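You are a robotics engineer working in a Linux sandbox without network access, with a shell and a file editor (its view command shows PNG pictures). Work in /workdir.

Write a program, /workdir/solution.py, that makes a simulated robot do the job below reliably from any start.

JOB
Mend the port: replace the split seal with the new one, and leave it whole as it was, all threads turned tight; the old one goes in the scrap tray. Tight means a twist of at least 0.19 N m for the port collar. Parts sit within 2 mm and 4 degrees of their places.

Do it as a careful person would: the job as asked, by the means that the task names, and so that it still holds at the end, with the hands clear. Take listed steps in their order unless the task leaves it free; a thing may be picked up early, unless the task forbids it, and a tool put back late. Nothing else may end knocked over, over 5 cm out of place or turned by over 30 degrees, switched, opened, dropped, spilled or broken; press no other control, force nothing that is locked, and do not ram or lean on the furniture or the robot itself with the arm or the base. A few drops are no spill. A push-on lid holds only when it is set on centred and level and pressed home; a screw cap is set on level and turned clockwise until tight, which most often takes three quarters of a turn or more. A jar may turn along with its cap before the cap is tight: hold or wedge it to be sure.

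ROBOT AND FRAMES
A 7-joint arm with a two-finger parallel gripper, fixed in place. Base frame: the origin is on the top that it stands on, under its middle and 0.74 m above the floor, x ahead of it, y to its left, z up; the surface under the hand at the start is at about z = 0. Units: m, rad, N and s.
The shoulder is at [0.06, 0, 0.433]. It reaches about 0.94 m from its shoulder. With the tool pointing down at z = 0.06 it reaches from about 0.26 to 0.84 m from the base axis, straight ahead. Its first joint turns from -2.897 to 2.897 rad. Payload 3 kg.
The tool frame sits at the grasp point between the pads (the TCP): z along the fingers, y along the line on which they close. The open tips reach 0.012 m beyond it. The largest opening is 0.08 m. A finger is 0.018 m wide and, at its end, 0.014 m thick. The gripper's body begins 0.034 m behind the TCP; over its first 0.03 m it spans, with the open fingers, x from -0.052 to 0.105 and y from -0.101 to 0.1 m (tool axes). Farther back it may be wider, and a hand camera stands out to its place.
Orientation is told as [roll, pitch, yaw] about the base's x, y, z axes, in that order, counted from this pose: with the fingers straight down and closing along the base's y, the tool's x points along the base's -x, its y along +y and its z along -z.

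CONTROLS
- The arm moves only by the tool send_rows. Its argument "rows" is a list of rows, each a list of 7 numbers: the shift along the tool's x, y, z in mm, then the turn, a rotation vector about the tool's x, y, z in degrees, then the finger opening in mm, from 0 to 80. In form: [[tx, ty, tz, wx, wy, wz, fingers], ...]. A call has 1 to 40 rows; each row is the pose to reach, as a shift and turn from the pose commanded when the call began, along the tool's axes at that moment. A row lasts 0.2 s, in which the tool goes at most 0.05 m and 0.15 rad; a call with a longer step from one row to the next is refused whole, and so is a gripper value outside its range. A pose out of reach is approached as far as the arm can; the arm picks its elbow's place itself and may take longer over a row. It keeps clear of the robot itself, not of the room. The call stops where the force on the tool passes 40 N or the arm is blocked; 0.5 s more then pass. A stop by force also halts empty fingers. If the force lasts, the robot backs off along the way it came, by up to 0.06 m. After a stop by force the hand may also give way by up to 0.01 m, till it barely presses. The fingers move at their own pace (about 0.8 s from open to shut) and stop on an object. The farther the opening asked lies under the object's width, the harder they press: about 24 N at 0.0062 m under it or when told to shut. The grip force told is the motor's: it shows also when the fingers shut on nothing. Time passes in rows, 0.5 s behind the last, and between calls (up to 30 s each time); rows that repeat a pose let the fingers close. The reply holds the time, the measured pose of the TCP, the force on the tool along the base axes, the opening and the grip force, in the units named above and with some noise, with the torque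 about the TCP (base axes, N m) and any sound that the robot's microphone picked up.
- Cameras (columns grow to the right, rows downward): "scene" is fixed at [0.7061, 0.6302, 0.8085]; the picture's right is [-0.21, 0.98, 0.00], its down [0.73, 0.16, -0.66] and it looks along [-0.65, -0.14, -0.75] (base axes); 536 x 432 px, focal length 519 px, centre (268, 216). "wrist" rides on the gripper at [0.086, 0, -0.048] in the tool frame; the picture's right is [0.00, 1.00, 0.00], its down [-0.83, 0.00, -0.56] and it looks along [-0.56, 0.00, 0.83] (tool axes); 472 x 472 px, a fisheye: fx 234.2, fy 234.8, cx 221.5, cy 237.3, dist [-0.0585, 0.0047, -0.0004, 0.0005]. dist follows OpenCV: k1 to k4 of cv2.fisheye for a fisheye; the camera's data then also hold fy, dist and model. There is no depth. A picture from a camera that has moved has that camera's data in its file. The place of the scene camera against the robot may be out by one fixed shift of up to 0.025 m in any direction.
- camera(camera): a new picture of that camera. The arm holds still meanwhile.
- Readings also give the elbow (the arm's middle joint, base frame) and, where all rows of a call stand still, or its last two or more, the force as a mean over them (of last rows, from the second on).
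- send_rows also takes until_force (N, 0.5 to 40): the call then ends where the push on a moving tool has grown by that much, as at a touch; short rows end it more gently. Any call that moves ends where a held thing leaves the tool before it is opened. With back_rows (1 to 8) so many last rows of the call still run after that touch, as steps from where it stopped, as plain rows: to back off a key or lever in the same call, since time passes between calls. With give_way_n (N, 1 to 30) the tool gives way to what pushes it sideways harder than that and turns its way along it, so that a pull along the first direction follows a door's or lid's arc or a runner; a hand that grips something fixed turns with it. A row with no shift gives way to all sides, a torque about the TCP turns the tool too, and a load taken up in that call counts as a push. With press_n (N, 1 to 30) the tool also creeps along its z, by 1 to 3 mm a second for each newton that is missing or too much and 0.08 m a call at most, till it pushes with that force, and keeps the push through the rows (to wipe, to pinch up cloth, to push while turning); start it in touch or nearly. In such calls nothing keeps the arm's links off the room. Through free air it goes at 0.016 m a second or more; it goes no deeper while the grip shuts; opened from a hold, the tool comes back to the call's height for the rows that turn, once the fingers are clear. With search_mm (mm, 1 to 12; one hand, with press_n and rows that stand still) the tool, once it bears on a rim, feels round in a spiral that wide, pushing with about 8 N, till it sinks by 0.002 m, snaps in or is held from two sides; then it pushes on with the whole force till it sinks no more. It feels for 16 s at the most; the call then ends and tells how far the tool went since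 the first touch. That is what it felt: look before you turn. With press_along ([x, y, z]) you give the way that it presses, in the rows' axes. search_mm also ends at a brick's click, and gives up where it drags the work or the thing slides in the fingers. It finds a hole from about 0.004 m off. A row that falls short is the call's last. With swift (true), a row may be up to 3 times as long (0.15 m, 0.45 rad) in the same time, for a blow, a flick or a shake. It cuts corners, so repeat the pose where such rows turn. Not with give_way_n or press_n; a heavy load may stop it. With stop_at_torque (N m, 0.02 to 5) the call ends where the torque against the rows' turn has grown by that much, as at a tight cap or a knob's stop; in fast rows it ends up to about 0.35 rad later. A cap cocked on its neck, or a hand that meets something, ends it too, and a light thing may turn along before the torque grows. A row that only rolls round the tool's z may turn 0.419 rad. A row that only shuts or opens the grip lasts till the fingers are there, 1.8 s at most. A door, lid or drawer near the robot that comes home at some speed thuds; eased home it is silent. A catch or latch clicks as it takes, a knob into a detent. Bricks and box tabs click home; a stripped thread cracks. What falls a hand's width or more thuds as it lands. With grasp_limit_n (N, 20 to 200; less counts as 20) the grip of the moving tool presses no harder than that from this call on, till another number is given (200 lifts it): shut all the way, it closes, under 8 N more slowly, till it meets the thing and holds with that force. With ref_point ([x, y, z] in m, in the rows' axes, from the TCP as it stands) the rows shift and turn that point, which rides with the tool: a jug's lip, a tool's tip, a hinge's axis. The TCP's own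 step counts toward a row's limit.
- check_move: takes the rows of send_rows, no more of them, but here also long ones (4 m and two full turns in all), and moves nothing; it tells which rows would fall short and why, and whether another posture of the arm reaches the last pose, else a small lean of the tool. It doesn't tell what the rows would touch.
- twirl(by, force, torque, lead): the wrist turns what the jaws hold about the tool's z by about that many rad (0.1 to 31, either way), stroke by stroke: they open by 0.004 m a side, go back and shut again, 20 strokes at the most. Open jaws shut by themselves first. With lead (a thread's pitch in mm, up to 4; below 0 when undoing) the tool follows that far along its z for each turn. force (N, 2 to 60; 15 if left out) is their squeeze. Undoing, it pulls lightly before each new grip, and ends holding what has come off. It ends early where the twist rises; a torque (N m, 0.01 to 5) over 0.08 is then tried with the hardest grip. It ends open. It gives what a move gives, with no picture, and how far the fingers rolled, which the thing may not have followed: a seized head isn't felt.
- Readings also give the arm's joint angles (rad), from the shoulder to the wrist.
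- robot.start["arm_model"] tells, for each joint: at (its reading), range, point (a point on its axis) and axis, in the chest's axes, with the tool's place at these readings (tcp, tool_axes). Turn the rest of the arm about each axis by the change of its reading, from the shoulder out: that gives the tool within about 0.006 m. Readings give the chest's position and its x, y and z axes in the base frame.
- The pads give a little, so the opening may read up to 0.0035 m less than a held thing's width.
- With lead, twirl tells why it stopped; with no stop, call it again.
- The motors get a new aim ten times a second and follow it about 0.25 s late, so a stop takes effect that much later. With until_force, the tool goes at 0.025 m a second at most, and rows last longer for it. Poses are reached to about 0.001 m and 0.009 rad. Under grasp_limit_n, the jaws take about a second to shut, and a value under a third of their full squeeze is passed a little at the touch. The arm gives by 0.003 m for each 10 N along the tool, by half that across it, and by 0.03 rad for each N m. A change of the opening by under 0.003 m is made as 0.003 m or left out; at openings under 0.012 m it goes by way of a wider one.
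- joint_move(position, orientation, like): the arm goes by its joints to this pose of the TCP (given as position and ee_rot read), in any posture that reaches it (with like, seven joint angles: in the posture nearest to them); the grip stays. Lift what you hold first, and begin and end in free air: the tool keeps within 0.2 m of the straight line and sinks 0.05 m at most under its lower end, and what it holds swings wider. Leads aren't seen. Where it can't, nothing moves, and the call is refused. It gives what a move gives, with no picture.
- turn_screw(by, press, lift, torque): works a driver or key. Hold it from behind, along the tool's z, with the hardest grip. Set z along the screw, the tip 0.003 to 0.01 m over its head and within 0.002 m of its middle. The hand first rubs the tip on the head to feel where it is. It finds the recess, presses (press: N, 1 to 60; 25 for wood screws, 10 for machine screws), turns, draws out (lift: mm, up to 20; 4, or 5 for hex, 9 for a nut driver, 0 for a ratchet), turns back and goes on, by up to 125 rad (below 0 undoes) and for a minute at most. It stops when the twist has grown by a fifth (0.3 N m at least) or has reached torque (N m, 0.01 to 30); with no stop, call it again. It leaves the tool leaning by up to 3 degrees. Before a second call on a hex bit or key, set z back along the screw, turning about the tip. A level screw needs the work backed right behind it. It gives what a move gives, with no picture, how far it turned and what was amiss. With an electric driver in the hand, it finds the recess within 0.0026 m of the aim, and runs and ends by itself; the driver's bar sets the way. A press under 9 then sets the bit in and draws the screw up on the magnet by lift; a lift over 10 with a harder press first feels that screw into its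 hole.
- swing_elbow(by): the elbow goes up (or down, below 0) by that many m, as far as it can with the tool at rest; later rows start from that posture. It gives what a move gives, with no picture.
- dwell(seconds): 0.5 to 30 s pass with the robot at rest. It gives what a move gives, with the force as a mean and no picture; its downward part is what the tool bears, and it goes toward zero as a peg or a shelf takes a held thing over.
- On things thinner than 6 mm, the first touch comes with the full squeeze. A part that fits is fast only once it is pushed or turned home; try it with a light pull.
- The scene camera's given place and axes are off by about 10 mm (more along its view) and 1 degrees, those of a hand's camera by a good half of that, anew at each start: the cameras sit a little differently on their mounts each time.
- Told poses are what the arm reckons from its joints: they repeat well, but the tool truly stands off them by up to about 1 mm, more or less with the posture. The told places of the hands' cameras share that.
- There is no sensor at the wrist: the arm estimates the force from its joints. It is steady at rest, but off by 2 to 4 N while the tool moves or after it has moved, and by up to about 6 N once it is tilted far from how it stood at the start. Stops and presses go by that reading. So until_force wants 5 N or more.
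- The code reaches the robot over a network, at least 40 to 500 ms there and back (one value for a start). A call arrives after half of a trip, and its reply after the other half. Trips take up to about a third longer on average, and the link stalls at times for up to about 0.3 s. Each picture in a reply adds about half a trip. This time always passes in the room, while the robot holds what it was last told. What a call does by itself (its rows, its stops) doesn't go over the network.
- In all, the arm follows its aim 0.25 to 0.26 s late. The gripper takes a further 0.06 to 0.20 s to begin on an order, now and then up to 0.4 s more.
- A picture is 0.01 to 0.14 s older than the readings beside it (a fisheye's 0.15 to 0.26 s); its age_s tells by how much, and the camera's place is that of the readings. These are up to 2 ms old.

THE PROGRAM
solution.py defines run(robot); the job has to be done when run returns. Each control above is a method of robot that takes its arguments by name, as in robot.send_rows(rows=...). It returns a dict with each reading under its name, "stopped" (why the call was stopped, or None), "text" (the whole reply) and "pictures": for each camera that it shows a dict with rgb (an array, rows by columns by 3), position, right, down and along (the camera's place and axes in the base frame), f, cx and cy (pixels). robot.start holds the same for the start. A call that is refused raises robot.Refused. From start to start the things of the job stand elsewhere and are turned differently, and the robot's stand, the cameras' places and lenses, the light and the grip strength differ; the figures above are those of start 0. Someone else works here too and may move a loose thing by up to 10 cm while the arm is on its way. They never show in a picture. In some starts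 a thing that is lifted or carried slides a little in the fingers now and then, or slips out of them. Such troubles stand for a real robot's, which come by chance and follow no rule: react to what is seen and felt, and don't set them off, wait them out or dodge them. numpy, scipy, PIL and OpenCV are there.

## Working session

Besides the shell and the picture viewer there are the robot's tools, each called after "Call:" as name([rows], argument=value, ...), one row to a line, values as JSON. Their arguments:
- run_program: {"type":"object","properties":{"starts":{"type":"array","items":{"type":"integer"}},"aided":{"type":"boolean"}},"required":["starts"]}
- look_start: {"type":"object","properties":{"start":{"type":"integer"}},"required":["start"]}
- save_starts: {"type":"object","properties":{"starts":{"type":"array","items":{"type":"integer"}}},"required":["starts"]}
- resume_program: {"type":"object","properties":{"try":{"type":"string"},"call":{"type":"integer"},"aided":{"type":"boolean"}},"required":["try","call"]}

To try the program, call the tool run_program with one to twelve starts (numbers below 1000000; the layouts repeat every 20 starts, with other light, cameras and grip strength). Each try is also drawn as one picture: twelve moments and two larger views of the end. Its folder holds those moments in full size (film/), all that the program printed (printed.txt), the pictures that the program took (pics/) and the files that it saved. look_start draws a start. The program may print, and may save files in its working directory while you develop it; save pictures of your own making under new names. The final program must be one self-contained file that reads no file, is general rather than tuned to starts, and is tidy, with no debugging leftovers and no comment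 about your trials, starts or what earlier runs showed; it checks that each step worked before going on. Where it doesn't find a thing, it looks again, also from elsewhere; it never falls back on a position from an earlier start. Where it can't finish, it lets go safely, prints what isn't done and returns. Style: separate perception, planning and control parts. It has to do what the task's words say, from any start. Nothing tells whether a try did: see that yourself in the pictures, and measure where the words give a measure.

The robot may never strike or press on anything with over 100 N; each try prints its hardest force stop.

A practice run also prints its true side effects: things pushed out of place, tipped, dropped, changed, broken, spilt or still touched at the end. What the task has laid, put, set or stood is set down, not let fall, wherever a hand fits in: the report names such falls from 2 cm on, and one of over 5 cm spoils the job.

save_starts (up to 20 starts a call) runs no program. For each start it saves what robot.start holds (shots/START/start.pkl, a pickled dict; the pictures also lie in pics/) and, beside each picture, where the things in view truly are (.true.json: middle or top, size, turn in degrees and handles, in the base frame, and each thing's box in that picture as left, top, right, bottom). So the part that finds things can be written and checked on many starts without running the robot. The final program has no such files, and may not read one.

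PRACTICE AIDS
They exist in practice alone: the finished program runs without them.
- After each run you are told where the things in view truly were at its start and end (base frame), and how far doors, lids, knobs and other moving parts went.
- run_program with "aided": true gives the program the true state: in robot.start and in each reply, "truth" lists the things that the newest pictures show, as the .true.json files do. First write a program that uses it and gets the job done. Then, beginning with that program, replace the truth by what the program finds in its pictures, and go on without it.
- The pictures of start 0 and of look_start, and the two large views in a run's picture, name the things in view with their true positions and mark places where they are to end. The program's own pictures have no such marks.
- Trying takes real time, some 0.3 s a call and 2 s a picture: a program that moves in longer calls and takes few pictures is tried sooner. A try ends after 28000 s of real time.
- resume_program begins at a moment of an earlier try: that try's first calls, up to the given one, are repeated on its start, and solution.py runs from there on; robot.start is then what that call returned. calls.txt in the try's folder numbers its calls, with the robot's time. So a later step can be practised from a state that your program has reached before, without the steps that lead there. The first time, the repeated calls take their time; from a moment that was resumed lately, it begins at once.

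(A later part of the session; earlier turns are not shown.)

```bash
            if grasp is None:
                raise Setback(f"there is no room to take the {part.name}")
            arm.open(grasp.opening)
            self.go(backed(grasp.pose, 0.025))
            arm.travel(backed(grasp.pose, 0.014 + max(part.depth - 0.008, 0)), 0.006)
            if arm.feel(grasp.pose) > (0.004 if part.soft else 0.003):
                raise Setback(f"the fingers met something on their way to the {part.name}")
            self.grip(part)
            self.hold = hold_of(part, spot, arm.pose, grasp.opening)
            if on_port and part.soft and not self.lifts_off():
                self.let_go()
                raise Setback(f"the {part.name} sticks to the housing")
        del bench.spots[part]
        with self.minding_the_load():
            arm.travel(backed(arm.aim, 0.035 if on_port and part == COLLAR else 0.015), 0.005)

    def grip(self, part):
        self.arm.shut(30 if part == COLLAR else 20)
        if abs(self.arm.gap - (0.004 if part.soft else 2 * part.radius)) > 0.005:
            raise Setback(f"the fingers did not get hold of the {part.name}")

    def lifts_off(self):
        """Lift the held part by less than the nest's depth; if the housing comes along, put it back."""
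        before, start = self.look(), self.arm.aim
        with self.minding_the_load():
            self.arm.move(shifted(start, 0.005 * UP), 0.002)
            if not came_along(before, self.look(), "teal", at_height(self.bench.port, HOUSING_TOP), 0.06):
                return True
            self.arm.move(start, 0.002)
        return False

    def lay(self, pose):
        """Bring the held part down at a pose until it touches, let go and lift the hand off."""
        arm = self.arm
        if pose is None:
            raise Setback(f"there is no room to set the {self.hold.part.name} down")
        self.go(shifted(pose, 0.02 * UP))
        with self.minding_the_load():
            if not arm.feel(shifted(pose, -0.01 * UP)):
                raise Setback(f"the {self.hold.part.name} did not touch down")
        self.release()

    def release(self):
        """Open the fingers and draw them back, making sure that a soft part does not cling to them."""
        arm, part = self.arm, self.hold.part
        self.let_go()
        start = arm.aim
        arm.move(backed(start, part.depth + 0.008), 0.004)
        arm.travel(backed(arm.aim, 0.01), 0.01)

    def set_aside(self):
        self.lay(plan_set_aside(self.bench, self.arm.aim, self.hold, self.overview))

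    def put_on_port(self):
        """Lower the held part onto the port, unless it has slid in the fingers."""
        arm, hold, part = self.arm, self.hold, self.hold.part
        underside = at_height(self.bench.port, part.seat - part.height / 2 - part.foot)
        lift = max(spot.centre[2] + other.height / 2 for other, spot in [(NECK, self.bench.seat(NECK)), *self.bench.spots.items()]
                   if apart(spot.centre, underside) < 0.01) + 0.016 - underside[2]
        pose = choose(self.bench, arm.aim, laying_poses(hold, underside + lift * UP), hold.opening)
        view = self.look_from(pose)
        expected = carried(arm.pose, hold.spot)
        fit = refine([view], part, expected)
        off = fit.spot.centre - expected.centre
        sight = unit(expected.centre - view.eye)
        if not matches(fit) or norm(np.cross(off, sight)) > 0.0012 or abs(off @ sight) > 0.004 \
                or norm(np.cross(fit.spot.axis, expected.axis)) > 0.06:
            raise Setback(f"the {part.name} has slid in the fingers")
        with self.minding_the_load():
            short = arm.feel(shifted(pose, -(lift + 0.003) * UP)) - 0.003
            if short > (0.008 if part == COLLAR else 0.005 if part.soft else 0.002):
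                arm.travel(pose, 0.005)
                raise Setback(f"the {part.name} met something on its way down")
        self.release()

    def make_fast(self, part, spot):
        """Press or screw the port's top part home; returns whether it then stands as high as before."""
        if part == COLLAR and not self.screw(spot):
            return False
        force = 28 if part.soft else 0 if part == COLLAR else 8
        return self.feel_top(part, force) < self.tops[part.seat] + 0.001

    # ---- the collar's thread ----

    def straddle_collar(self, spot, yaw):
        """Bring the open fingers down on either side of the collar on the port."""
        self.bench.port = at_height(spot.centre, 0.0)
        top = spot.centre[2] + COLLAR.height / 2
        self.reach_over_port(top + TIP + 0.012, 2 * COLLAR.radius + 0.014, yaw)
        if self.arm.feel(Pose(at_height(self.bench.port, top - COLLAR.depth + TIP), self.arm.aim.axes)):
            raise Setback("the fingers met something on their way to the collar")

    def turn_back(self, angle):
        """Let go of the collar and turn the open hand round it."""
        self.arm.open(2 * COLLAR.radius + 0.014)
        if self.arm.move(Pose(self.arm.aim.position, turn(angle * UP) @ self.arm.aim.axes), spin=0.4):
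            raise Setback("the open hand caught on something")

    def unscrew(self, spot):
        """Turn the collar off its thread; ends holding it, a little lifted."""
        arm = self.arm
        self.straddle_collar(spot, bearing(self.bench.port) + WRIST_MIDDLE - STROKE / 2)
        for stroke in range(1, 17):
            self.grip(COLLAR)
            if arm.roll(STROKE, 0.3):
                raise Setback("the hand was stopped while undoing the collar")
            if stroke >= 7:
                middle = arm.pose.position + (COLLAR.depth - TIP - COLLAR.height / 2) * UP
                self.hold = hold_of(COLLAR, Spot(middle, UP), arm.pose, 2 * COLLAR.radius + 0.014)
                if self.lifts_off():
                    return
                self.hold = None
            self.turn_back(-STROKE)
        raise Setback("the collar does not come off")

    def screw(self, spot):
        """Turn the collar clockwise until it resists with the twist asked for; returns whether it did."""
        arm = self.arm
        first_yaw = bearing(self.bench.port) + WRIST_MIDDLE + STROKE / 2
        self.straddle_collar(spot, first_yaw)
        tight = False
        for stroke in range(14):
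            self.grip(COLLAR)
            stopped = arm.roll(-STROKE, 0.2 if stroke < 5 else 0.076, stop_at_torque=0.28)
            self.turn_back(first_yaw - unwound(yaw_and_lean(arm.aim)[0], arm.aim.position))
            if stopped:
                tight = self.try_twist()
                self.turn_back(first_yaw - unwound(yaw_and_lean(arm.aim)[0], arm.aim.position))
            if tight:
                break
        arm.travel(shifted(arm.aim, (COLLAR.depth + 0.012) * UP), 0.008)
        return tight

    def try_twist(self):
        """With a new grip, turn the collar on in small steps; returns whether it holds against them."""
        self.grip(COLLAR)
        slack = self.arm.twist()
        for _ in range(20):
            self.arm.roll(-0.015, 0.015)
            if self.arm.twist() - slack > TIGHT:
                return True
        return False


def run(robot):
    job = Job(robot)
    try:
        job.run()
    except Unfinished as reason:
        print(f"Giving up: {reason}.")
    finally:
        job.withdraw()
    print("Not done: " + "; ".join(job.to_do) + "." if job.to_do else "The port is mended.")
E
sed -i 's/^from collections import namedtuple/from collections import namedtuple\nfrom contextlib import contextmanager/' src/a_head.py
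cat > dev/dbg.py <<'E'


# ---------------- development harness (not part of the final program) ----------------
import pickle as _pk, functools as _ft, traceback as _tb
np.set_printoptions(precision=1,suppress=True,linewidth=200)
_LOG=[]; _T={}; _CTX=[]; _N=[0,0]; _LAST=[None]
_NAMES={'pressure ring':'silver pressure ring'}
class _Rob:
    def __init__(s,r): s._r=r; s.start=r.start; s.Refused=r.Refused; s._note('start',{},r.start)
    def _note(s,n,k,r):
        for t in r.get('truth',[]):
            if 'centre' in t: _T[t['name']]=t
        if 'position' in r: _LAST[0]=r
        if r.get('pictures'): _N[1]+=1
        _LOG.append(('/'.join(_CTX),dict(r,call=n,args=k)))
        if r.get('stopped') and 'changed by' not in r['stopped'] or 'heard' in r.get('text',''):
            print('      !',_N[0],r.get('stopped'),[l for l in r['text'].split('\n') if 'heard' in l],np.array(r.get('position',[0]))*1e3)
    def __getattr__(s,n):
        def f(**k):
            r=getattr(s._r,n)(**k); _N[0]+=1; s._note(n,k,r); return r
        return f
def _fmt(x):
    if isinstance(x,Part): return x.name
    if isinstance(x,Spot): return '%s t%.1f'%(x.centre*1e3,np.degrees(tilt(x.axis)))
    if isinstance(x,Fit): return '%s e%.2f c%.2f'%(_fmt(x.spot),x.edge,x.colour)
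    if isinstance(x,Pose): return '%s y%.2f l%.0f'%(x.position*1e3,yaw_and_lean(x)[0],np.degrees(norm(yaw_and_lean(x)[1])))
    if isinstance(x,Grasp): return _fmt(x.pose)
    if isinstance(x,(float,np.floating)): return '%.4f'%x
    if isinstance(x,(bool,np.bool_,int,type(None))): return str(x)
    if type(x) is tuple: return ' '.join(_fmt(v) for v in x)
    if isinstance(x,np.ndarray): return str(x*1e3)
    return ''
def _trace(owner,name):
    f=getattr(owner,name) if isinstance(owner,type) else owner[name]
    @_ft.wraps(f)
    def g(*a,**k):
        part=next((x for x in a if isinstance(x,Part)),None); _CTX.append(name+(':'+part.name if part else ''))
        try: r=f(*a,**k); o=_fmt(r); return r
        except BaseException as e: o='EXC %r'%e; raise
        finally:
            _CTX.pop(); t=_T.get(_NAMES.get(part.name,part.name)) if part else None
            print('%s[c%d p%d] %s %s -> %s %s'%('  '*len(_CTX),_N[0],_N[1]-1,name,part.name if part else '',o,'| T %s t%s'%(np.array(t['centre'])*1e3,t.get('tilt')) if t else ''))
    setattr(owner,name,g) if isinstance(owner,type) else owner.__setitem__(name,g)
for _n in 'get_bearings lay_aside scrap fit find search inspect find_tray tops_the_port feel_top take lifts_off lay put_on_port make_fast try_twist get_free in_hand'.split():
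    if hasattr(Job,_n): _trace(Job,_n)
for _n in 'calibrate fit_part plan_grasp plan_set_aside'.split(): _trace(globals(),_n)
_trace(Arm,'feel')
_run=run
def run(robot):
    try: _run(_Rob(robot))
    except Exception: print(_tb.format_exc())
    finally: _pk.dump(_LOG,open('log.pkl','wb'))
E
cat > dev/mk.sh <<'E'
#!/bin/bash
# mk.sh [extra dev files...] : no arguments = the clean program
cd /workdir; cat src/a_head.py src/b_perception.py src/c_planning.py src/d_control.py src/e_job.py > dev/per.py
cat dev/per.py "$@" > solution.py; python3 -m pyflakes dev/per.py 2>/dev/null; python3 -c "import ast;ast.parse(open('solution.py').read())"
E
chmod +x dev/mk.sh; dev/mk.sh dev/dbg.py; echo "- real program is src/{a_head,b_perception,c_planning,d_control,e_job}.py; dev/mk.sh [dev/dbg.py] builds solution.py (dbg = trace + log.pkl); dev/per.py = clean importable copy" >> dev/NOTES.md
python3 - <<'E'
import pickle,numpy as np
L=pickle.load(open('/workdir/runs/019_start12/log.pkl','rb'))
for t,r in L[-14:]:
    if 'position' in r: print(t,r['moment'],r['stopped'])
L=pickle.load(open('/workdir/runs/019_start8/log.pkl','rb'))
print(set(str(r.get('stopped'))[:150] for t,r in L))
E
```

```text
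grip [0.2, 0.18, 0.03] None
roll [0.21, 0.25, 0.06] None
grip [0.15, 0.25, 0.13] None
roll [0.2, 0.16, 0.48] None
grip [0.18, 0.19, 0.2] None
roll [0.13, 0.09, 0.02] None
grip [0.03, 0.05, 0.04] None
roll [0.16, 0.4, -0.09] stopped in row 2: the torque grew by the amount asked; the commanded pose is now the measured one
grip [0.1, 0.36, 0.14] None
move [0.24, 0.23, 0.08] None
move [0.08, 0.36, 0.08] None
move [0.21, 0.33, 0.04] None
{"stopped in row 9: the force on the tool changed by as much as was asked; the commanded pose now lies on the row's line, as far along as the tool got", "stopped in row 4: the force on the tool changed by as much as was asked; the commanded pose now lies on the row's line, as far along as the tool got", "stopped in row 5: the force on the tool changed by as much as was asked; the commanded pose now lies on the row's line, as far along as the tool got", "stopped in row 13: the force on the tool changed by as much as was asked; the commanded pose now lies on the row's line, as far along as the tool got", "stopped in row 15: the force on the tool changed by as much as was asked; the commanded pose now lies on the row's line, as far along as the tool got", "stopped in row 10: the force on the tool changed by as much as was asked; the commanded pose now lies on the row's line, as far along as the tool got", 'None', 'stopped in row 4: the held thing left the tool; the commanded pose is now the measured one', "stopped in row 17: the force on the tool changed by as much as was asked; the commanded pose now lies on the row's line, as far along as the tool got", 'stopped in row 9: the held thing left the tool; the commanded pose is now the measured one'}
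```

```bash
cd /workdir && cat dev/mk.sh && cat dev/dbg.py && wc -l src/*.py && cat src/a_head.py src/b_perception.py
```

```text
#!/bin/bash
# mk.sh [extra dev files...] : no arguments = the clean program
cd /workdir; cat src/a_head.py src/b_perception.py src/c_planning.py src/d_control.py src/e_job.py > dev/per.py
cat dev/per.py "$@" > solution.py; python3 -m pyflakes dev/per.py 2>/dev/null; python3 -c "import ast;ast.parse(open('solution.py').read())"


# ---------------- development harness (not part of the final program) ----------------
import pickle as _pk, functools as _ft, traceback as _tb
np.set_printoptions(precision=1,suppress=True,linewidth=200)
_LOG=[]; _T={}; _CTX=[]; _N=[0,0]; _LAST=[None]
_NAMES={'pressure ring':'silver pressure ring'}
class _Rob:
    def __init__(s,r): s._r=r; s.start=r.start; s.Refused=r.Refused; s._note('start',{},r.start)
    def _note(s,n,k,r):
        for t in r.get('truth',[]):
            if 'centre' in t: _T[t['name']]=t
        if 'position' in r: _LAST[0]=r
        if r.get('pictures'): _N[1]+=1
        _LOG.append(('/'.join(_CTX),dict(r,call=n,args=k)))
        if r.get('stopped') and 'changed by' not in r['stopped'] or 'heard' in r.get('text',''):
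            print('      !',_N[0],r.get('stopped'),[l for l in r['text'].split('\n') if 'heard' in l],np.array(r.get('position',[0]))*1e3)
    def __getattr__(s,n):
        def f(**k):
            r=getattr(s._r,n)(**k); _N[0]+=1; s._note(n,k,r); return r
        return f
def _fmt(x):
    if isinstance(x,Part): return x.name
    if isinstance(x,Spot): return '%s t%.1f'%(x.centre*1e3,np.degrees(tilt(x.axis)))
    if isinstance(x,Fit): return '%s e%.2f c%.2f'%(_fmt(x.spot),x.edge,x.colour)
    if isinstance(x,Pose): return '%s y%.2f l%.0f'%(x.position*1e3,yaw_and_lean(x)[0],np.degrees(norm(yaw_and_lean(x)[1])))
    if isinstance(x,Grasp): return _fmt(x.pose)
    if isinstance(x,(float,np.floating)): return '%.4f'%x
    if isinstance(x,(bool,np.bool_,int,type(None))): return str(x)
    if type(x) is tuple: return ' '.join(_fmt(v) for v in x)
    if isinstance(x,np.ndarray): return str(x*1e3)
    return ''
def _trace(owner,name):
    f=getattr(owner,name) if isinstance(owner,type) else owner[name]
    @_ft.wraps(f)
    def g(*a,**k):
        part=next((x for x in a if isinstance(x,Part)),None); _CTX.append(name+(':'+part.name if part else ''))
        try: r=f(*a,**k); o=_fmt(r); return r
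        except BaseException as e: o='EXC %r'%e; raise
        finally:
            _CTX.pop(); t=_T.get(_NAMES.get(part.name,part.name)) if part else None
            print('%s[c%d p%d] %s %s -> %s %s'%('  '*len(_CTX),_N[0],_N[1]-1,name,part.name if part else '',o,'| T %s t%s'%(np.array(t['centre'])*1e3,t.get('tilt')) if t else ''))
    setattr(owner,name,g) if isinstance(owner,type) else owner.__setitem__(name,g)
for _n in 'get_bearings lay_aside scrap fit find search inspect find_tray tops_the_port feel_top take lifts_off lay put_on_port make_fast try_twist get_free in_hand'.split():
    if hasattr(Job,_n): _trace(Job,_n)
for _n in 'calibrate fit_part plan_grasp plan_set_aside'.split(): _trace(globals(),_n)
_trace(Arm,'feel')
_run=run
def run(robot):
    try: _run(_Rob(robot))
    except Exception: print(_tb.format_exc())
    finally: _pk.dump(_LOG,open('log.pkl','wb'))
  151 src/a_head.py
  313 src/b_perception.py
  297 src/c_planning.py
  108 src/d_control.py
  469 src/e_job.py
 1338 total
"""Replace the split seal in the port of a dive housing.

The port is a stack of round parts on the housing's neck: seal, window,
pressure ring and the collar that is screwed over them.  The program takes the
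stack apart, lays the split seal in the scrap tray, builds the stack up again
on the new seal and turns the collar tight.

Perception fits the outlines of the parts to pictures of the wrist camera,
planning picks grasps, set-down places and ways that keep the hand clear,
control drives the arm, and the job ties them together and checks each step.
Lengths are in metres and in the base frame, angles in radians.
"""
from collections import namedtuple
from contextlib import contextmanager
from functools import cached_property

import cv2
import numpy as np
from scipy.optimize import least_squares
from scipy.spatial.transform import Rotation

# =============================================================================
# The things of the job
# =============================================================================

# A part is a short tube with a hole of radius `bore`.  `foot` is a boss under
# the tube, `seat` the height of its middle in the finished port, and `depth`
# how far the tips reach down its side.  Soft parts are taken by their wall.
Part = namedtuple("Part", "name colour radius bore height foot seat depth soft")
COLLAR = Part("port collar", "dark", 0.0253, 0.0165, 0.035, 0.0, 0.0755, 0.020, False)
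RING = Part("pressure ring", "pale", 0.020, 0.016, 0.008, 0.0, 0.085, 0.0067, False)
WINDOW = Part("port window", "dark", 0.020, 0.0155, 0.009, 0.003, 0.0765, 0.0075, False)
SPLIT_SEAL = Part("split seal", "brown", 0.020, 0.016, 0.008, 0.0, 0.068, 0.005, True)
NEW_SEAL = SPLIT_SEAL._replace(name="new seal", colour="orange")
NECK = Part("bare neck", "pale", 0.0207, 0.0158, 0.006, 0.0, 0.061, 0.0, False)

BOARD_HALF, BOARD_TOP = (0.285, 0.125), 0.008
HOUSING_HALF, HOUSING_TOP = (0.048, 0.035), 0.058
NEST_HALF, NEST_TOP = (0.056, 0.043), 0.015
TRAY_HALF, TRAY_FLOOR, TRAY_RIM = 0.045, 0.012, 0.030
THREAD_PITCH = 0.0015

SHOULDER = np.array([0.06, 0.0, 0.433])
TIP = 0.0123                                # the tips reach this far beyond the TCP
CAMERA = np.array([0.086, 0.0, -0.048])     # the wrist camera in the tool frame

# =============================================================================
# Geometry
# =============================================================================

UP = np.array([0.0, 0.0, 1.0])
HAND_DOWN = np.diag([-1.0, 1.0, -1.0])

Pose = namedtuple("Pose", "position axes")      # of the tool; the axes are columns
Spot = namedtuple("Spot", "centre axis")        # of a part


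def norm(vectors):
    return np.linalg.norm(vectors, axis=-1)


def dot(a, b):
    return (a * b).sum(-1)


def unit(vectors):
    return vectors / (norm(vectors)[..., None] + 1e-12)


def wrap(angle):
    return (angle + np.pi) % (2 * np.pi) - np.pi


def heading(yaw):
    return np.stack([np.cos(yaw), np.sin(yaw), np.zeros_like(yaw)], -1)


def at_height(point, z):
    return np.array([point[0], point[1], z])


def apart(a, b):
    """Level distance between points."""
    return norm((a - b)[..., :2])


def turn(vector):
    return Rotation.from_rotvec(vector).as_matrix()


def swing(a, b):
    """The shortest rotation vector that takes direction a to direction b."""
    normal = np.cross(a, b)
    return unit(normal) * np.arctan2(norm(normal), a @ b)


def tilt(axis):
    return np.arccos(np.clip(axis[2], -1.0, 1.0))


def upright(position, yaw):
    """The tool pose with the fingers straight down."""
    return Pose(np.asarray(position, float), turn(yaw * UP) @ HAND_DOWN)


def yaw_and_lean(pose):
    """Split an orientation into a turn about the vertical and a lean after it."""
    lean = swing(-UP, pose.axes[:, 2])
    level = turn(-lean) @ pose.axes @ HAND_DOWN
    return np.arctan2(level[1, 0], level[0, 0]), lean


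def shifted(pose, shift):
    return Pose(pose.position + shift, pose.axes)


def backed(pose, distance):
    return shifted(pose, -distance * pose.axes[:, 2])


def grid(middle, reach, step):
    """A level square of points round `middle`, rows along y and columns along x."""
    ticks = np.arange(-reach, reach + step / 2, step)
    x, y = np.meshgrid(ticks, ticks)
    return middle + np.stack([x, y, np.zeros_like(x)], -1)


def box_points(low, high, step):
    """Points over the faces of a box."""
    ticks = [np.linspace(a, b, int(np.ceil((b - a) / step)) + 1) for a, b in zip(low, high)]
    points = np.stack(np.meshgrid(*ticks), -1).reshape(-1, 3)
    return points[((points == low) | (points == high)).any(1)]


def hand_pieces(opening):
    """The fingers and the palm, piece by piece, as points in the tool frame."""
    side = opening / 2
    finger = [box_points((-0.009, side, -0.008), (0.009, side + 0.014, TIP), 0.005),
              box_points((-0.010, side + 0.003, -0.034), (0.010, side + 0.026, -0.010), 0.008)]
    palm = [box_points((-0.019, y, -0.065), (0.019, y + 0.034, -0.034), 0.012)
            for y in np.linspace(-0.102, 0.068, 6)]
    return finger + [piece * (1, -1, 1) for piece in finger] + palm


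# The rest of the hand: the palm's back, the boxes on either side of it and the wrist.
HAND_BACK = np.vstack([box_points((-0.034, -0.102, -0.105), (0.034, 0.102, -0.065), 0.017),
                       box_points((-0.053, -0.021, -0.100), (-0.020, 0.021, -0.044), 0.011),
                       box_points((0.020, -0.021, -0.100), (0.106, 0.021, -0.047), 0.011),
                       box_points((-0.060, -0.060, -0.260), (0.060, 0.060, -0.105), 0.030)])


# =============================================================================
# Perception
# =============================================================================

# Colour classes by log brightness, log red/green and log blue/green, each
# counted from the grey of the board.
COLOURS = {
    "teal": lambda light, red, blue: red < -0.75,
    "greenish": lambda light, red, blue: (red < -0.45) & (blue < 0.15),
    "red": lambda light, red, blue: (red > 0.5) & (blue > -0.3 * red),
    "orange": lambda light, red, blue: (red > 0.33) & (blue < -0.4 * red),
    "brown": lambda light, red, blue: (abs(red - 0.22) < 0.15) & (blue < -0.04) & (light < 0.0),
    "dark": lambda light, red, blue: (light < -0.55) & (abs(red + 0.06) < 0.15) & (blue > -0.06),
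    "pale": lambda light, red, blue: (light > -0.55) & (abs(red + 0.03) < 0.1) & (abs(blue) < 0.07),
}
NEUTRAL = np.array([4.9, -0.03, 0.0])

Fit = namedtuple("Fit", "spot edge colour")     # with the shares of outline and colour that match
Marks = namedtuple("Marks", "points pixels normals")   # the normals' lengths are weights


class View:
    """A picture and the means to look up points of the room in it.

    Pixels are complex numbers, column + 1j * row.  `mount` is the shift and
    the turn, in camera axes, from the camera's told place to its true one.
    """

    def __init__(self, picture, mount=np.zeros(6), grey=NEUTRAL, tool=None, opening=0.0):
        self.picture, self.mount, self.grey = picture, mount, grey
        self.tool, self.opening = tool, opening
        self.told_axes = np.array([picture["right"], picture["down"], picture["along"]]).T
        self.rgb = cv2.GaussianBlur(picture["rgb"].astype(np.float32), (0, 0), 0.7)

    @property
    def eye(self):
        return self.picture["position"] + self.told_axes @ self.mount[:3]

    def project(self, points):
        lens = self.picture
        seen = (points - self.eye) @ (self.told_axes @ turn(self.mount[3:]))
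        side = np.hypot(seen[..., 0], seen[..., 1]) + 1e-12
        if "dist" in lens:
            angle = np.minimum(np.arctan2(side, seen[..., 2]), 1.8)
            scale = angle * np.polyval([*lens["dist"][::-1], 1.0], angle ** 2) / side
        else:
            scale = 1.0 / np.maximum(seen[..., 2], 1e-3)
        return (lens["cx"] + lens["f"] * scale * seen[..., 0]
                + 1j * (lens["cy"] + lens.get("fy", lens["f"]) * scale * seen[..., 1]))

    @staticmethod
    def lookup(image, pixels):
        rows = np.clip(np.rint(pixels.imag), 0, image.shape[0] - 1).astype(int)
        columns = np.clip(np.rint(pixels.real), 0, image.shape[1] - 1).astype(int)
        return image[rows, columns]

    @cached_property
    def clear(self):
        """Where the picture shows the room, rather than its border or the hand."""
        mask = np.zeros(self.rgb.shape[:2], np.uint8)
        mask[2:-2, 2:-2] = 1
        if self.tool is not None:
            rows, columns = np.indices(mask.shape)
            mask[np.hypot(columns - self.picture["cx"], rows - self.picture["cy"]) > self.picture["f"]] = 0
            for points in hand_pieces(self.opening):
                pixels = self.project(self.tool.position + points @ self.tool.axes.T)
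                corners = np.stack([pixels.real, pixels.imag], -1).astype(np.int32)
                cv2.fillConvexPoly(mask, cv2.convexHull(corners), 0)
        return mask > 0

    @cached_property
    def tones(self):
        red, green, blue = np.moveaxis(np.log(self.rgb + 8.0), -1, 0)
        return np.stack([(red + green + blue) / 3, red - green, blue - green], -1)

    def shows(self, colour, points):
        """Whether the picture has this colour at each point."""
        pixels = self.project(points)
        tones = self.lookup(self.tones, pixels) - self.grey
        return COLOURS[colour](*np.moveaxis(tones, -1, 0)) & self.lookup(self.clear, pixels)

    @cached_property
    def edges(self):
        """Edge maps from blurred to sharp: up to 1 long, at twice the gradient's angle."""
        level = np.sqrt(self.rgb + 8.0)
        gradient = cv2.Sobel(level, -1, 1, 0) + 1j * cv2.Sobel(level, -1, 0, 1)
        power = (abs(gradient) ** 2).sum(-1)
        floor = 5.0 * np.median(power[self.clear])
        field = (gradient ** 2).sum(-1) / (cv2.dilate(power, np.ones((3, 3))) + floor) * self.clear

        def blurred(sigma):
            return (cv2.GaussianBlur(field.real, (0, 0), sigma)
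                    + 1j * cv2.GaussianBlur(field.imag, (0, 0), sigma)) * max(sigma, 1.0)
        return {"coarse": blurred(2.4), "medium": blurred(1.2), "fine": field}


def rim(part, centres, axes, eye, count):
    """Axes turned toward the eye, directions round the rim, and the eye's distance from the axis."""
    sight = eye - centres
    axes = axes * np.where(dot(sight, axes) < 0, -1.0, 1.0)[:, None]
    across = unit(np.cross(axes, sight + 1e-7))
    toward = np.cross(across, axes)
    offset = dot(sight, toward)
    graze = np.arccos(part.radius / np.maximum(offset, part.radius))
    angles = np.tile((np.arange(count) + 0.5) * 2 * np.pi / count, (len(centres), 1))
    angles = np.column_stack([angles, graze, -graze])[..., None]
    return axes[:, None], np.cos(angles) * toward[:, None] + np.sin(angles) * across[:, None], offset


def outline(part, centres, axes, eye, count):
    """Points on the outline of a part in many spots, and the short step along it at each."""
    axes, radial, offset = rim(part, centres, axes, eye, count)
    radial, grazing = radial[:, :count], radial[:, count:]
    centres = centres[:, None]
    face = centres + axes * part.height / 2
    around = np.cross(axes, radial) * 2 * np.pi / count

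    wall_seen = dot(eye - face, radial) > part.radius
    outer = face + part.radius * radial - wall_seen[..., None] * axes * part.height
    inner = face + part.bore * radial
    sides = [centres + part.radius * grazing + axes * part.height * share for share in (-0.33, 0.0, 0.33)]
    side_step = np.repeat(axes * part.height / 3 * (offset > 1.5 * part.radius)[:, None, None], 6, 1)
    return (np.concatenate([outer, inner, *sides], 1),
            np.concatenate([part.radius * around, 0.6 * part.bore * around, side_step], 1))


def edge_match(view, part, centres, axes, sharpness, count=24):
    """For each spot, the share of the outline that lies on edges of the picture."""
    points, steps = outline(part, centres, axes, view.eye, count)
    pixels = view.project(points)
    along = view.project(points + 0.01 * steps) - pixels
    length = abs(along) + 1e-12
    agreement = -(view.lookup(view.edges[sharpness], pixels) * (along / length).conj() ** 2).real
    seen = (length * view.lookup(view.clear, pixels)).sum(1)
    return (length * agreement).sum(1) / np.maximum(seen, 0.6 * length.sum(1))


def colour_match(view, part, centres, axes, count=16):
    """For each spot, the share of the part's near face that has its colour."""
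    axes, radial, _ = rim(part, centres, axes, view.eye, count)
    points = centres[:, None] + axes * (part.height / 2 - 0.001) + radial[:, :count] * (part.radius - 0.002)
    seen = view.lookup(view.clear, view.project(points)).sum(1)
    return view.shows(part.colour, points).sum(1) / np.maximum(seen, 0.6 * count)


def merit(views, part, centres, axes, sharpness, count=24):
    edge = np.mean([edge_match(view, part, centres, axes, sharpness, count) for view in views], 0)
    colour = np.mean([colour_match(view, part, centres, axes) for view in views], 0)
    return edge * (0.3 + 0.7 * colour) + (0.0 if part.colour == "pale" else 0.2) * colour


def mark_edges(view, part, spot, reach):
    """Pair points of the part's outline with the strongest edge within `reach` pixels of each."""
    points, steps = (array[0] for array in outline(part, spot.centre[None], spot.axis[None], view.eye, 72))
    pixels = view.project(points)
    along = view.project(points + 0.01 * steps) - pixels
    normals = 1j * along / (abs(along) + 1e-12)
    offsets = np.arange(-reach - 0.75, reach + 0.8, 0.25)
    probes = pixels[:, None] + offsets * normals[:, None]
    profile = cv2.remap(view.rgb, probes.real.astype(np.float32), probes.imag.astype(np.float32), cv2.INTER_LINEAR)
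    strength, offsets = norm(profile[:, 6:] - profile[:, :-6]), offsets[3:-3]
    best, peak = strength.argmax(1), strength.max(1)
    weight = np.maximum(strength - 0.8 * peak[:, None], 0) * (abs(offsets - offsets[best, None]) < 1.3) + 1e-9
    found = pixels + normals * dot(weight, offsets) / weight.sum(1)
    good = (peak > 4) & (best > 0) & (best < len(offsets) - 1) & (abs(along) > 0) & view.lookup(view.clear, found)
    trust = np.where(norm(np.cross(points - spot.centre, spot.axis)) > part.bore + 0.001, 1.0, 0.3)
    return Marks(points[good], found[good], (trust * normals)[good])


def misses(view, marks, points):
    return ((view.project(points) - marks.pixels) * marks.normals.conj()).real


def refine(views, part, spot, may_tilt=0.1):
    """Settle a part's spot on the edges that the views show."""
    for reach in (3.0, 2.0, 2.0):
        marks = [mark_edges(view, part, spot, reach) for view in views]

        def residuals(change):
            rotation = turn(change[3:] * may_tilt)
            return np.concatenate([change] + [
                misses(view, mark, spot.centre + 0.003 * change[:3] + (mark.points - spot.centre) @ rotation.T)
                for view, mark in zip(views, marks)])
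        change = least_squares(residuals, np.zeros(6), loss="cauchy", f_scale=0.6, max_nfev=25).x
        spot = Spot(spot.centre + 0.003 * change[:3], turn(change[3:] * may_tilt) @ spot.axis)
    return judge(views, part, spot)


def judge(views, part, spot):
    centres, axes = spot.centre[None], spot.axis[None]
    return Fit(spot, min(edge_match(view, part, centres, axes, "fine", 72)[0] for view in views),
               np.mean([colour_match(view, part, centres, axes, 48)[0] for view in views]))


def fit_part(views, part, guess, spread, most_tilt):
    """The best fit of a part within `spread` (per base axis) and `most_tilt` of a guessed spot."""
    random = np.random.default_rng(0)
    count = 5000 if most_tilt > 0.7 else 1500
    centres = guess.centre + random.uniform(-1, 1, (count, 3)) * spread
    leans = most_tilt * random.uniform(0, 1, (count, 1)) ** 1.5 * unit(random.normal(size=(count, 3)))
    axes = Rotation.from_rotvec(leans).apply(guess.axis)
    for sharpness, keep, shift in (("coarse", 60, 0.002), ("coarse", 40, 0.0015), ("medium", 25, 0.001),
                                   ("medium", 10, 0.0005), ("fine", 1, 0.0)):
        best = np.argsort(-merit(views, part, centres, axes, sharpness))[:keep]
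        parents = np.tile(best, 900 // keep)
        noise = random.normal(size=(2, len(parents), 3)) * (np.arange(len(parents)) >= keep)[:, None]
        centres = centres[parents] + shift * noise[0]
        axes = unit(axes[parents] + shift * min(50.0, 200 * most_tilt) * noise[1])
    axis = axes[0] if axes[0] @ guess.axis > 0 else -axes[0]
    return refine(views, part, Spot(centres[0], axis), min(0.1, most_tilt))


def likely_places(view, part, centres, count):
    """The few of many trial places that look most like the part lying level, best first."""
    centres = centres[view.lookup(view.clear, view.project(centres))]
    scores = np.concatenate([np.zeros(0)] + [merit([view], part, chunk, np.tile(UP, (len(chunk), 1)), "coarse", 16)
                             for chunk in np.array_split(centres, len(centres) // 4000 + 1) if len(chunk)])
    places = []
    while len(places) < count and scores.max(initial=0.0) > 0.12:
        places.append(centres[scores.argmax()])
        scores[apart(centres, places[-1]) < 0.02] = 0.0
    return places


def calibrate(views, guess):
    """Find the camera's true mount from views of the collar on the port.

    Returns the mount, the port's place and the median miss in pixels.
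    """
    mount = np.zeros(6)
    spots = [fit_part([view], COLLAR, Spot(guess, UP), 0.018, 0.0).spot for view in views]
    for reach in (2.0, 3.0, 2.0, 2.0):
        marks = [mark_edges(view, COLLAR, spot, reach) for view, spot in zip(views, spots)]

        def residuals(unknown):
            centre = guess + 0.005 * at_height(unknown[6:], 0.0)
            for view in views:
                view.mount = unknown[:6] * np.repeat([0.005, 0.01], 3)
            return np.concatenate([0.5 * unknown[:6]] + [misses(view, mark, mark.points - spot.centre + centre)
                                                         for view, mark, spot in zip(views, marks, spots)])
        rough = least_squares(residuals, np.zeros(8), loss="soft_l1").x
        unknown = least_squares(residuals, rough, loss="cauchy", f_scale=0.6).x
        miss = np.median(abs(residuals(unknown)))
        mount, guess = views[0].mount, guess + 0.005 * at_height(unknown[6:], 0.0)
        spots = [Spot(guess, UP)] * len(views)
    return mount, guess, miss


Patch = namedtuple("Patch", "centre yaw length width")


def colour_patches(view, colour, middle, reach, least_area):
    """Rectangles round the patches of a colour on the level plane through `middle`."""
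    step = reach / 250
    points = grid(middle, reach, step)
    mask = cv2.morphologyEx(view.shows(colour, points).astype(np.uint8), cv2.MORPH_CLOSE, np.ones((5, 5)))
    patches = []
    for contour in cv2.findContours(mask, cv2.RETR_EXTERNAL, cv2.CHAIN_APPROX_SIMPLE)[0]:
        if cv2.contourArea(cv2.convexHull(contour)) * step ** 2 > least_area:
            centre, (a, b), angle = cv2.minAreaRect(contour)
            patches.append(Patch(points[0, 0] + step * at_height(centre, 0.0),
                                 np.radians(angle + 90 * (b > a)), step * max(a, b), step * min(a, b)))
    return patches


def housing_patches(view, middle, reach):
    """Teal patches of about the housing's size, those with most bare board round them first."""
    def board_round(patch):
        ring = at_height(patch.centre, BOARD_TOP) + 0.1 * heading(np.linspace(0, 2 * np.pi, 60))
        return view.shows("pale", ring).mean() + view.shows("teal", grid(patch.centre, 0.04, 0.004)).mean()
    patches = colour_patches(view, "teal", at_height(middle, HOUSING_TOP), reach, 0.003)
    return sorted((patch for patch in patches if patch.length < 0.2), key=board_round, reverse=True)


def board_grey(view, port):
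    ring = at_height(port, BOARD_TOP) + 0.1 * heading(np.linspace(0, 2 * np.pi, 200))
    return np.median(view.lookup(view.tones, view.project(ring)), 0)


def leaflet_side(view, port, yaw):
    """The direction from the port to the leaflet, told by its greenish prints, or None."""
    points = grid(at_height(port, 0.06), 0.35, 0.005)
    across = heading(yaw + np.pi / 2)
    prints = (points[view.shows("greenish", points)] - port) @ across
    counts = [(side * prints > 0.12).sum() for side in (1, -1)]
    return across * (1 if counts[0] > counts[1] else -1) if max(counts) > 30 else None


def tray_patch(view, middle, reach):
    patches = colour_patches(view, "red", at_height(middle, TRAY_RIM), reach, 0.005)
    patches = [patch for patch in patches if patch.width > 0.07 and patch.length < 0.13]
    return min(patches, key=lambda patch: apart(patch.centre, middle), default=None)


def bare_board(view, places, radius):
    """For each place, whether the view shows nothing but the board round it."""
    disc = grid(np.zeros(3), radius, 0.005).reshape(-1, 3)
    return view.shows("pale", places[:, None] + disc[norm(disc) <= radius]).mean(1) > 0.97


def came_along(before, after, colour, middle, reach):
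    """Whether the coloured thing at `middle` moved with the hand between two views."""
    points = grid(middle, reach, reach / 60)
    was = before.shows(colour, points)
    moved = points + after.tool.position - before.tool.position
    both = before.lookup(before.clear, before.project(points)) & after.lookup(after.clear, after.project(points))
    return ((was ^ after.shows(colour, moved)) & both).sum() < ((was ^ after.shows(colour, points)) & both).sum()


def matches(fit):
    return fit.edge > 0.33 and fit.colour > 0.45
```

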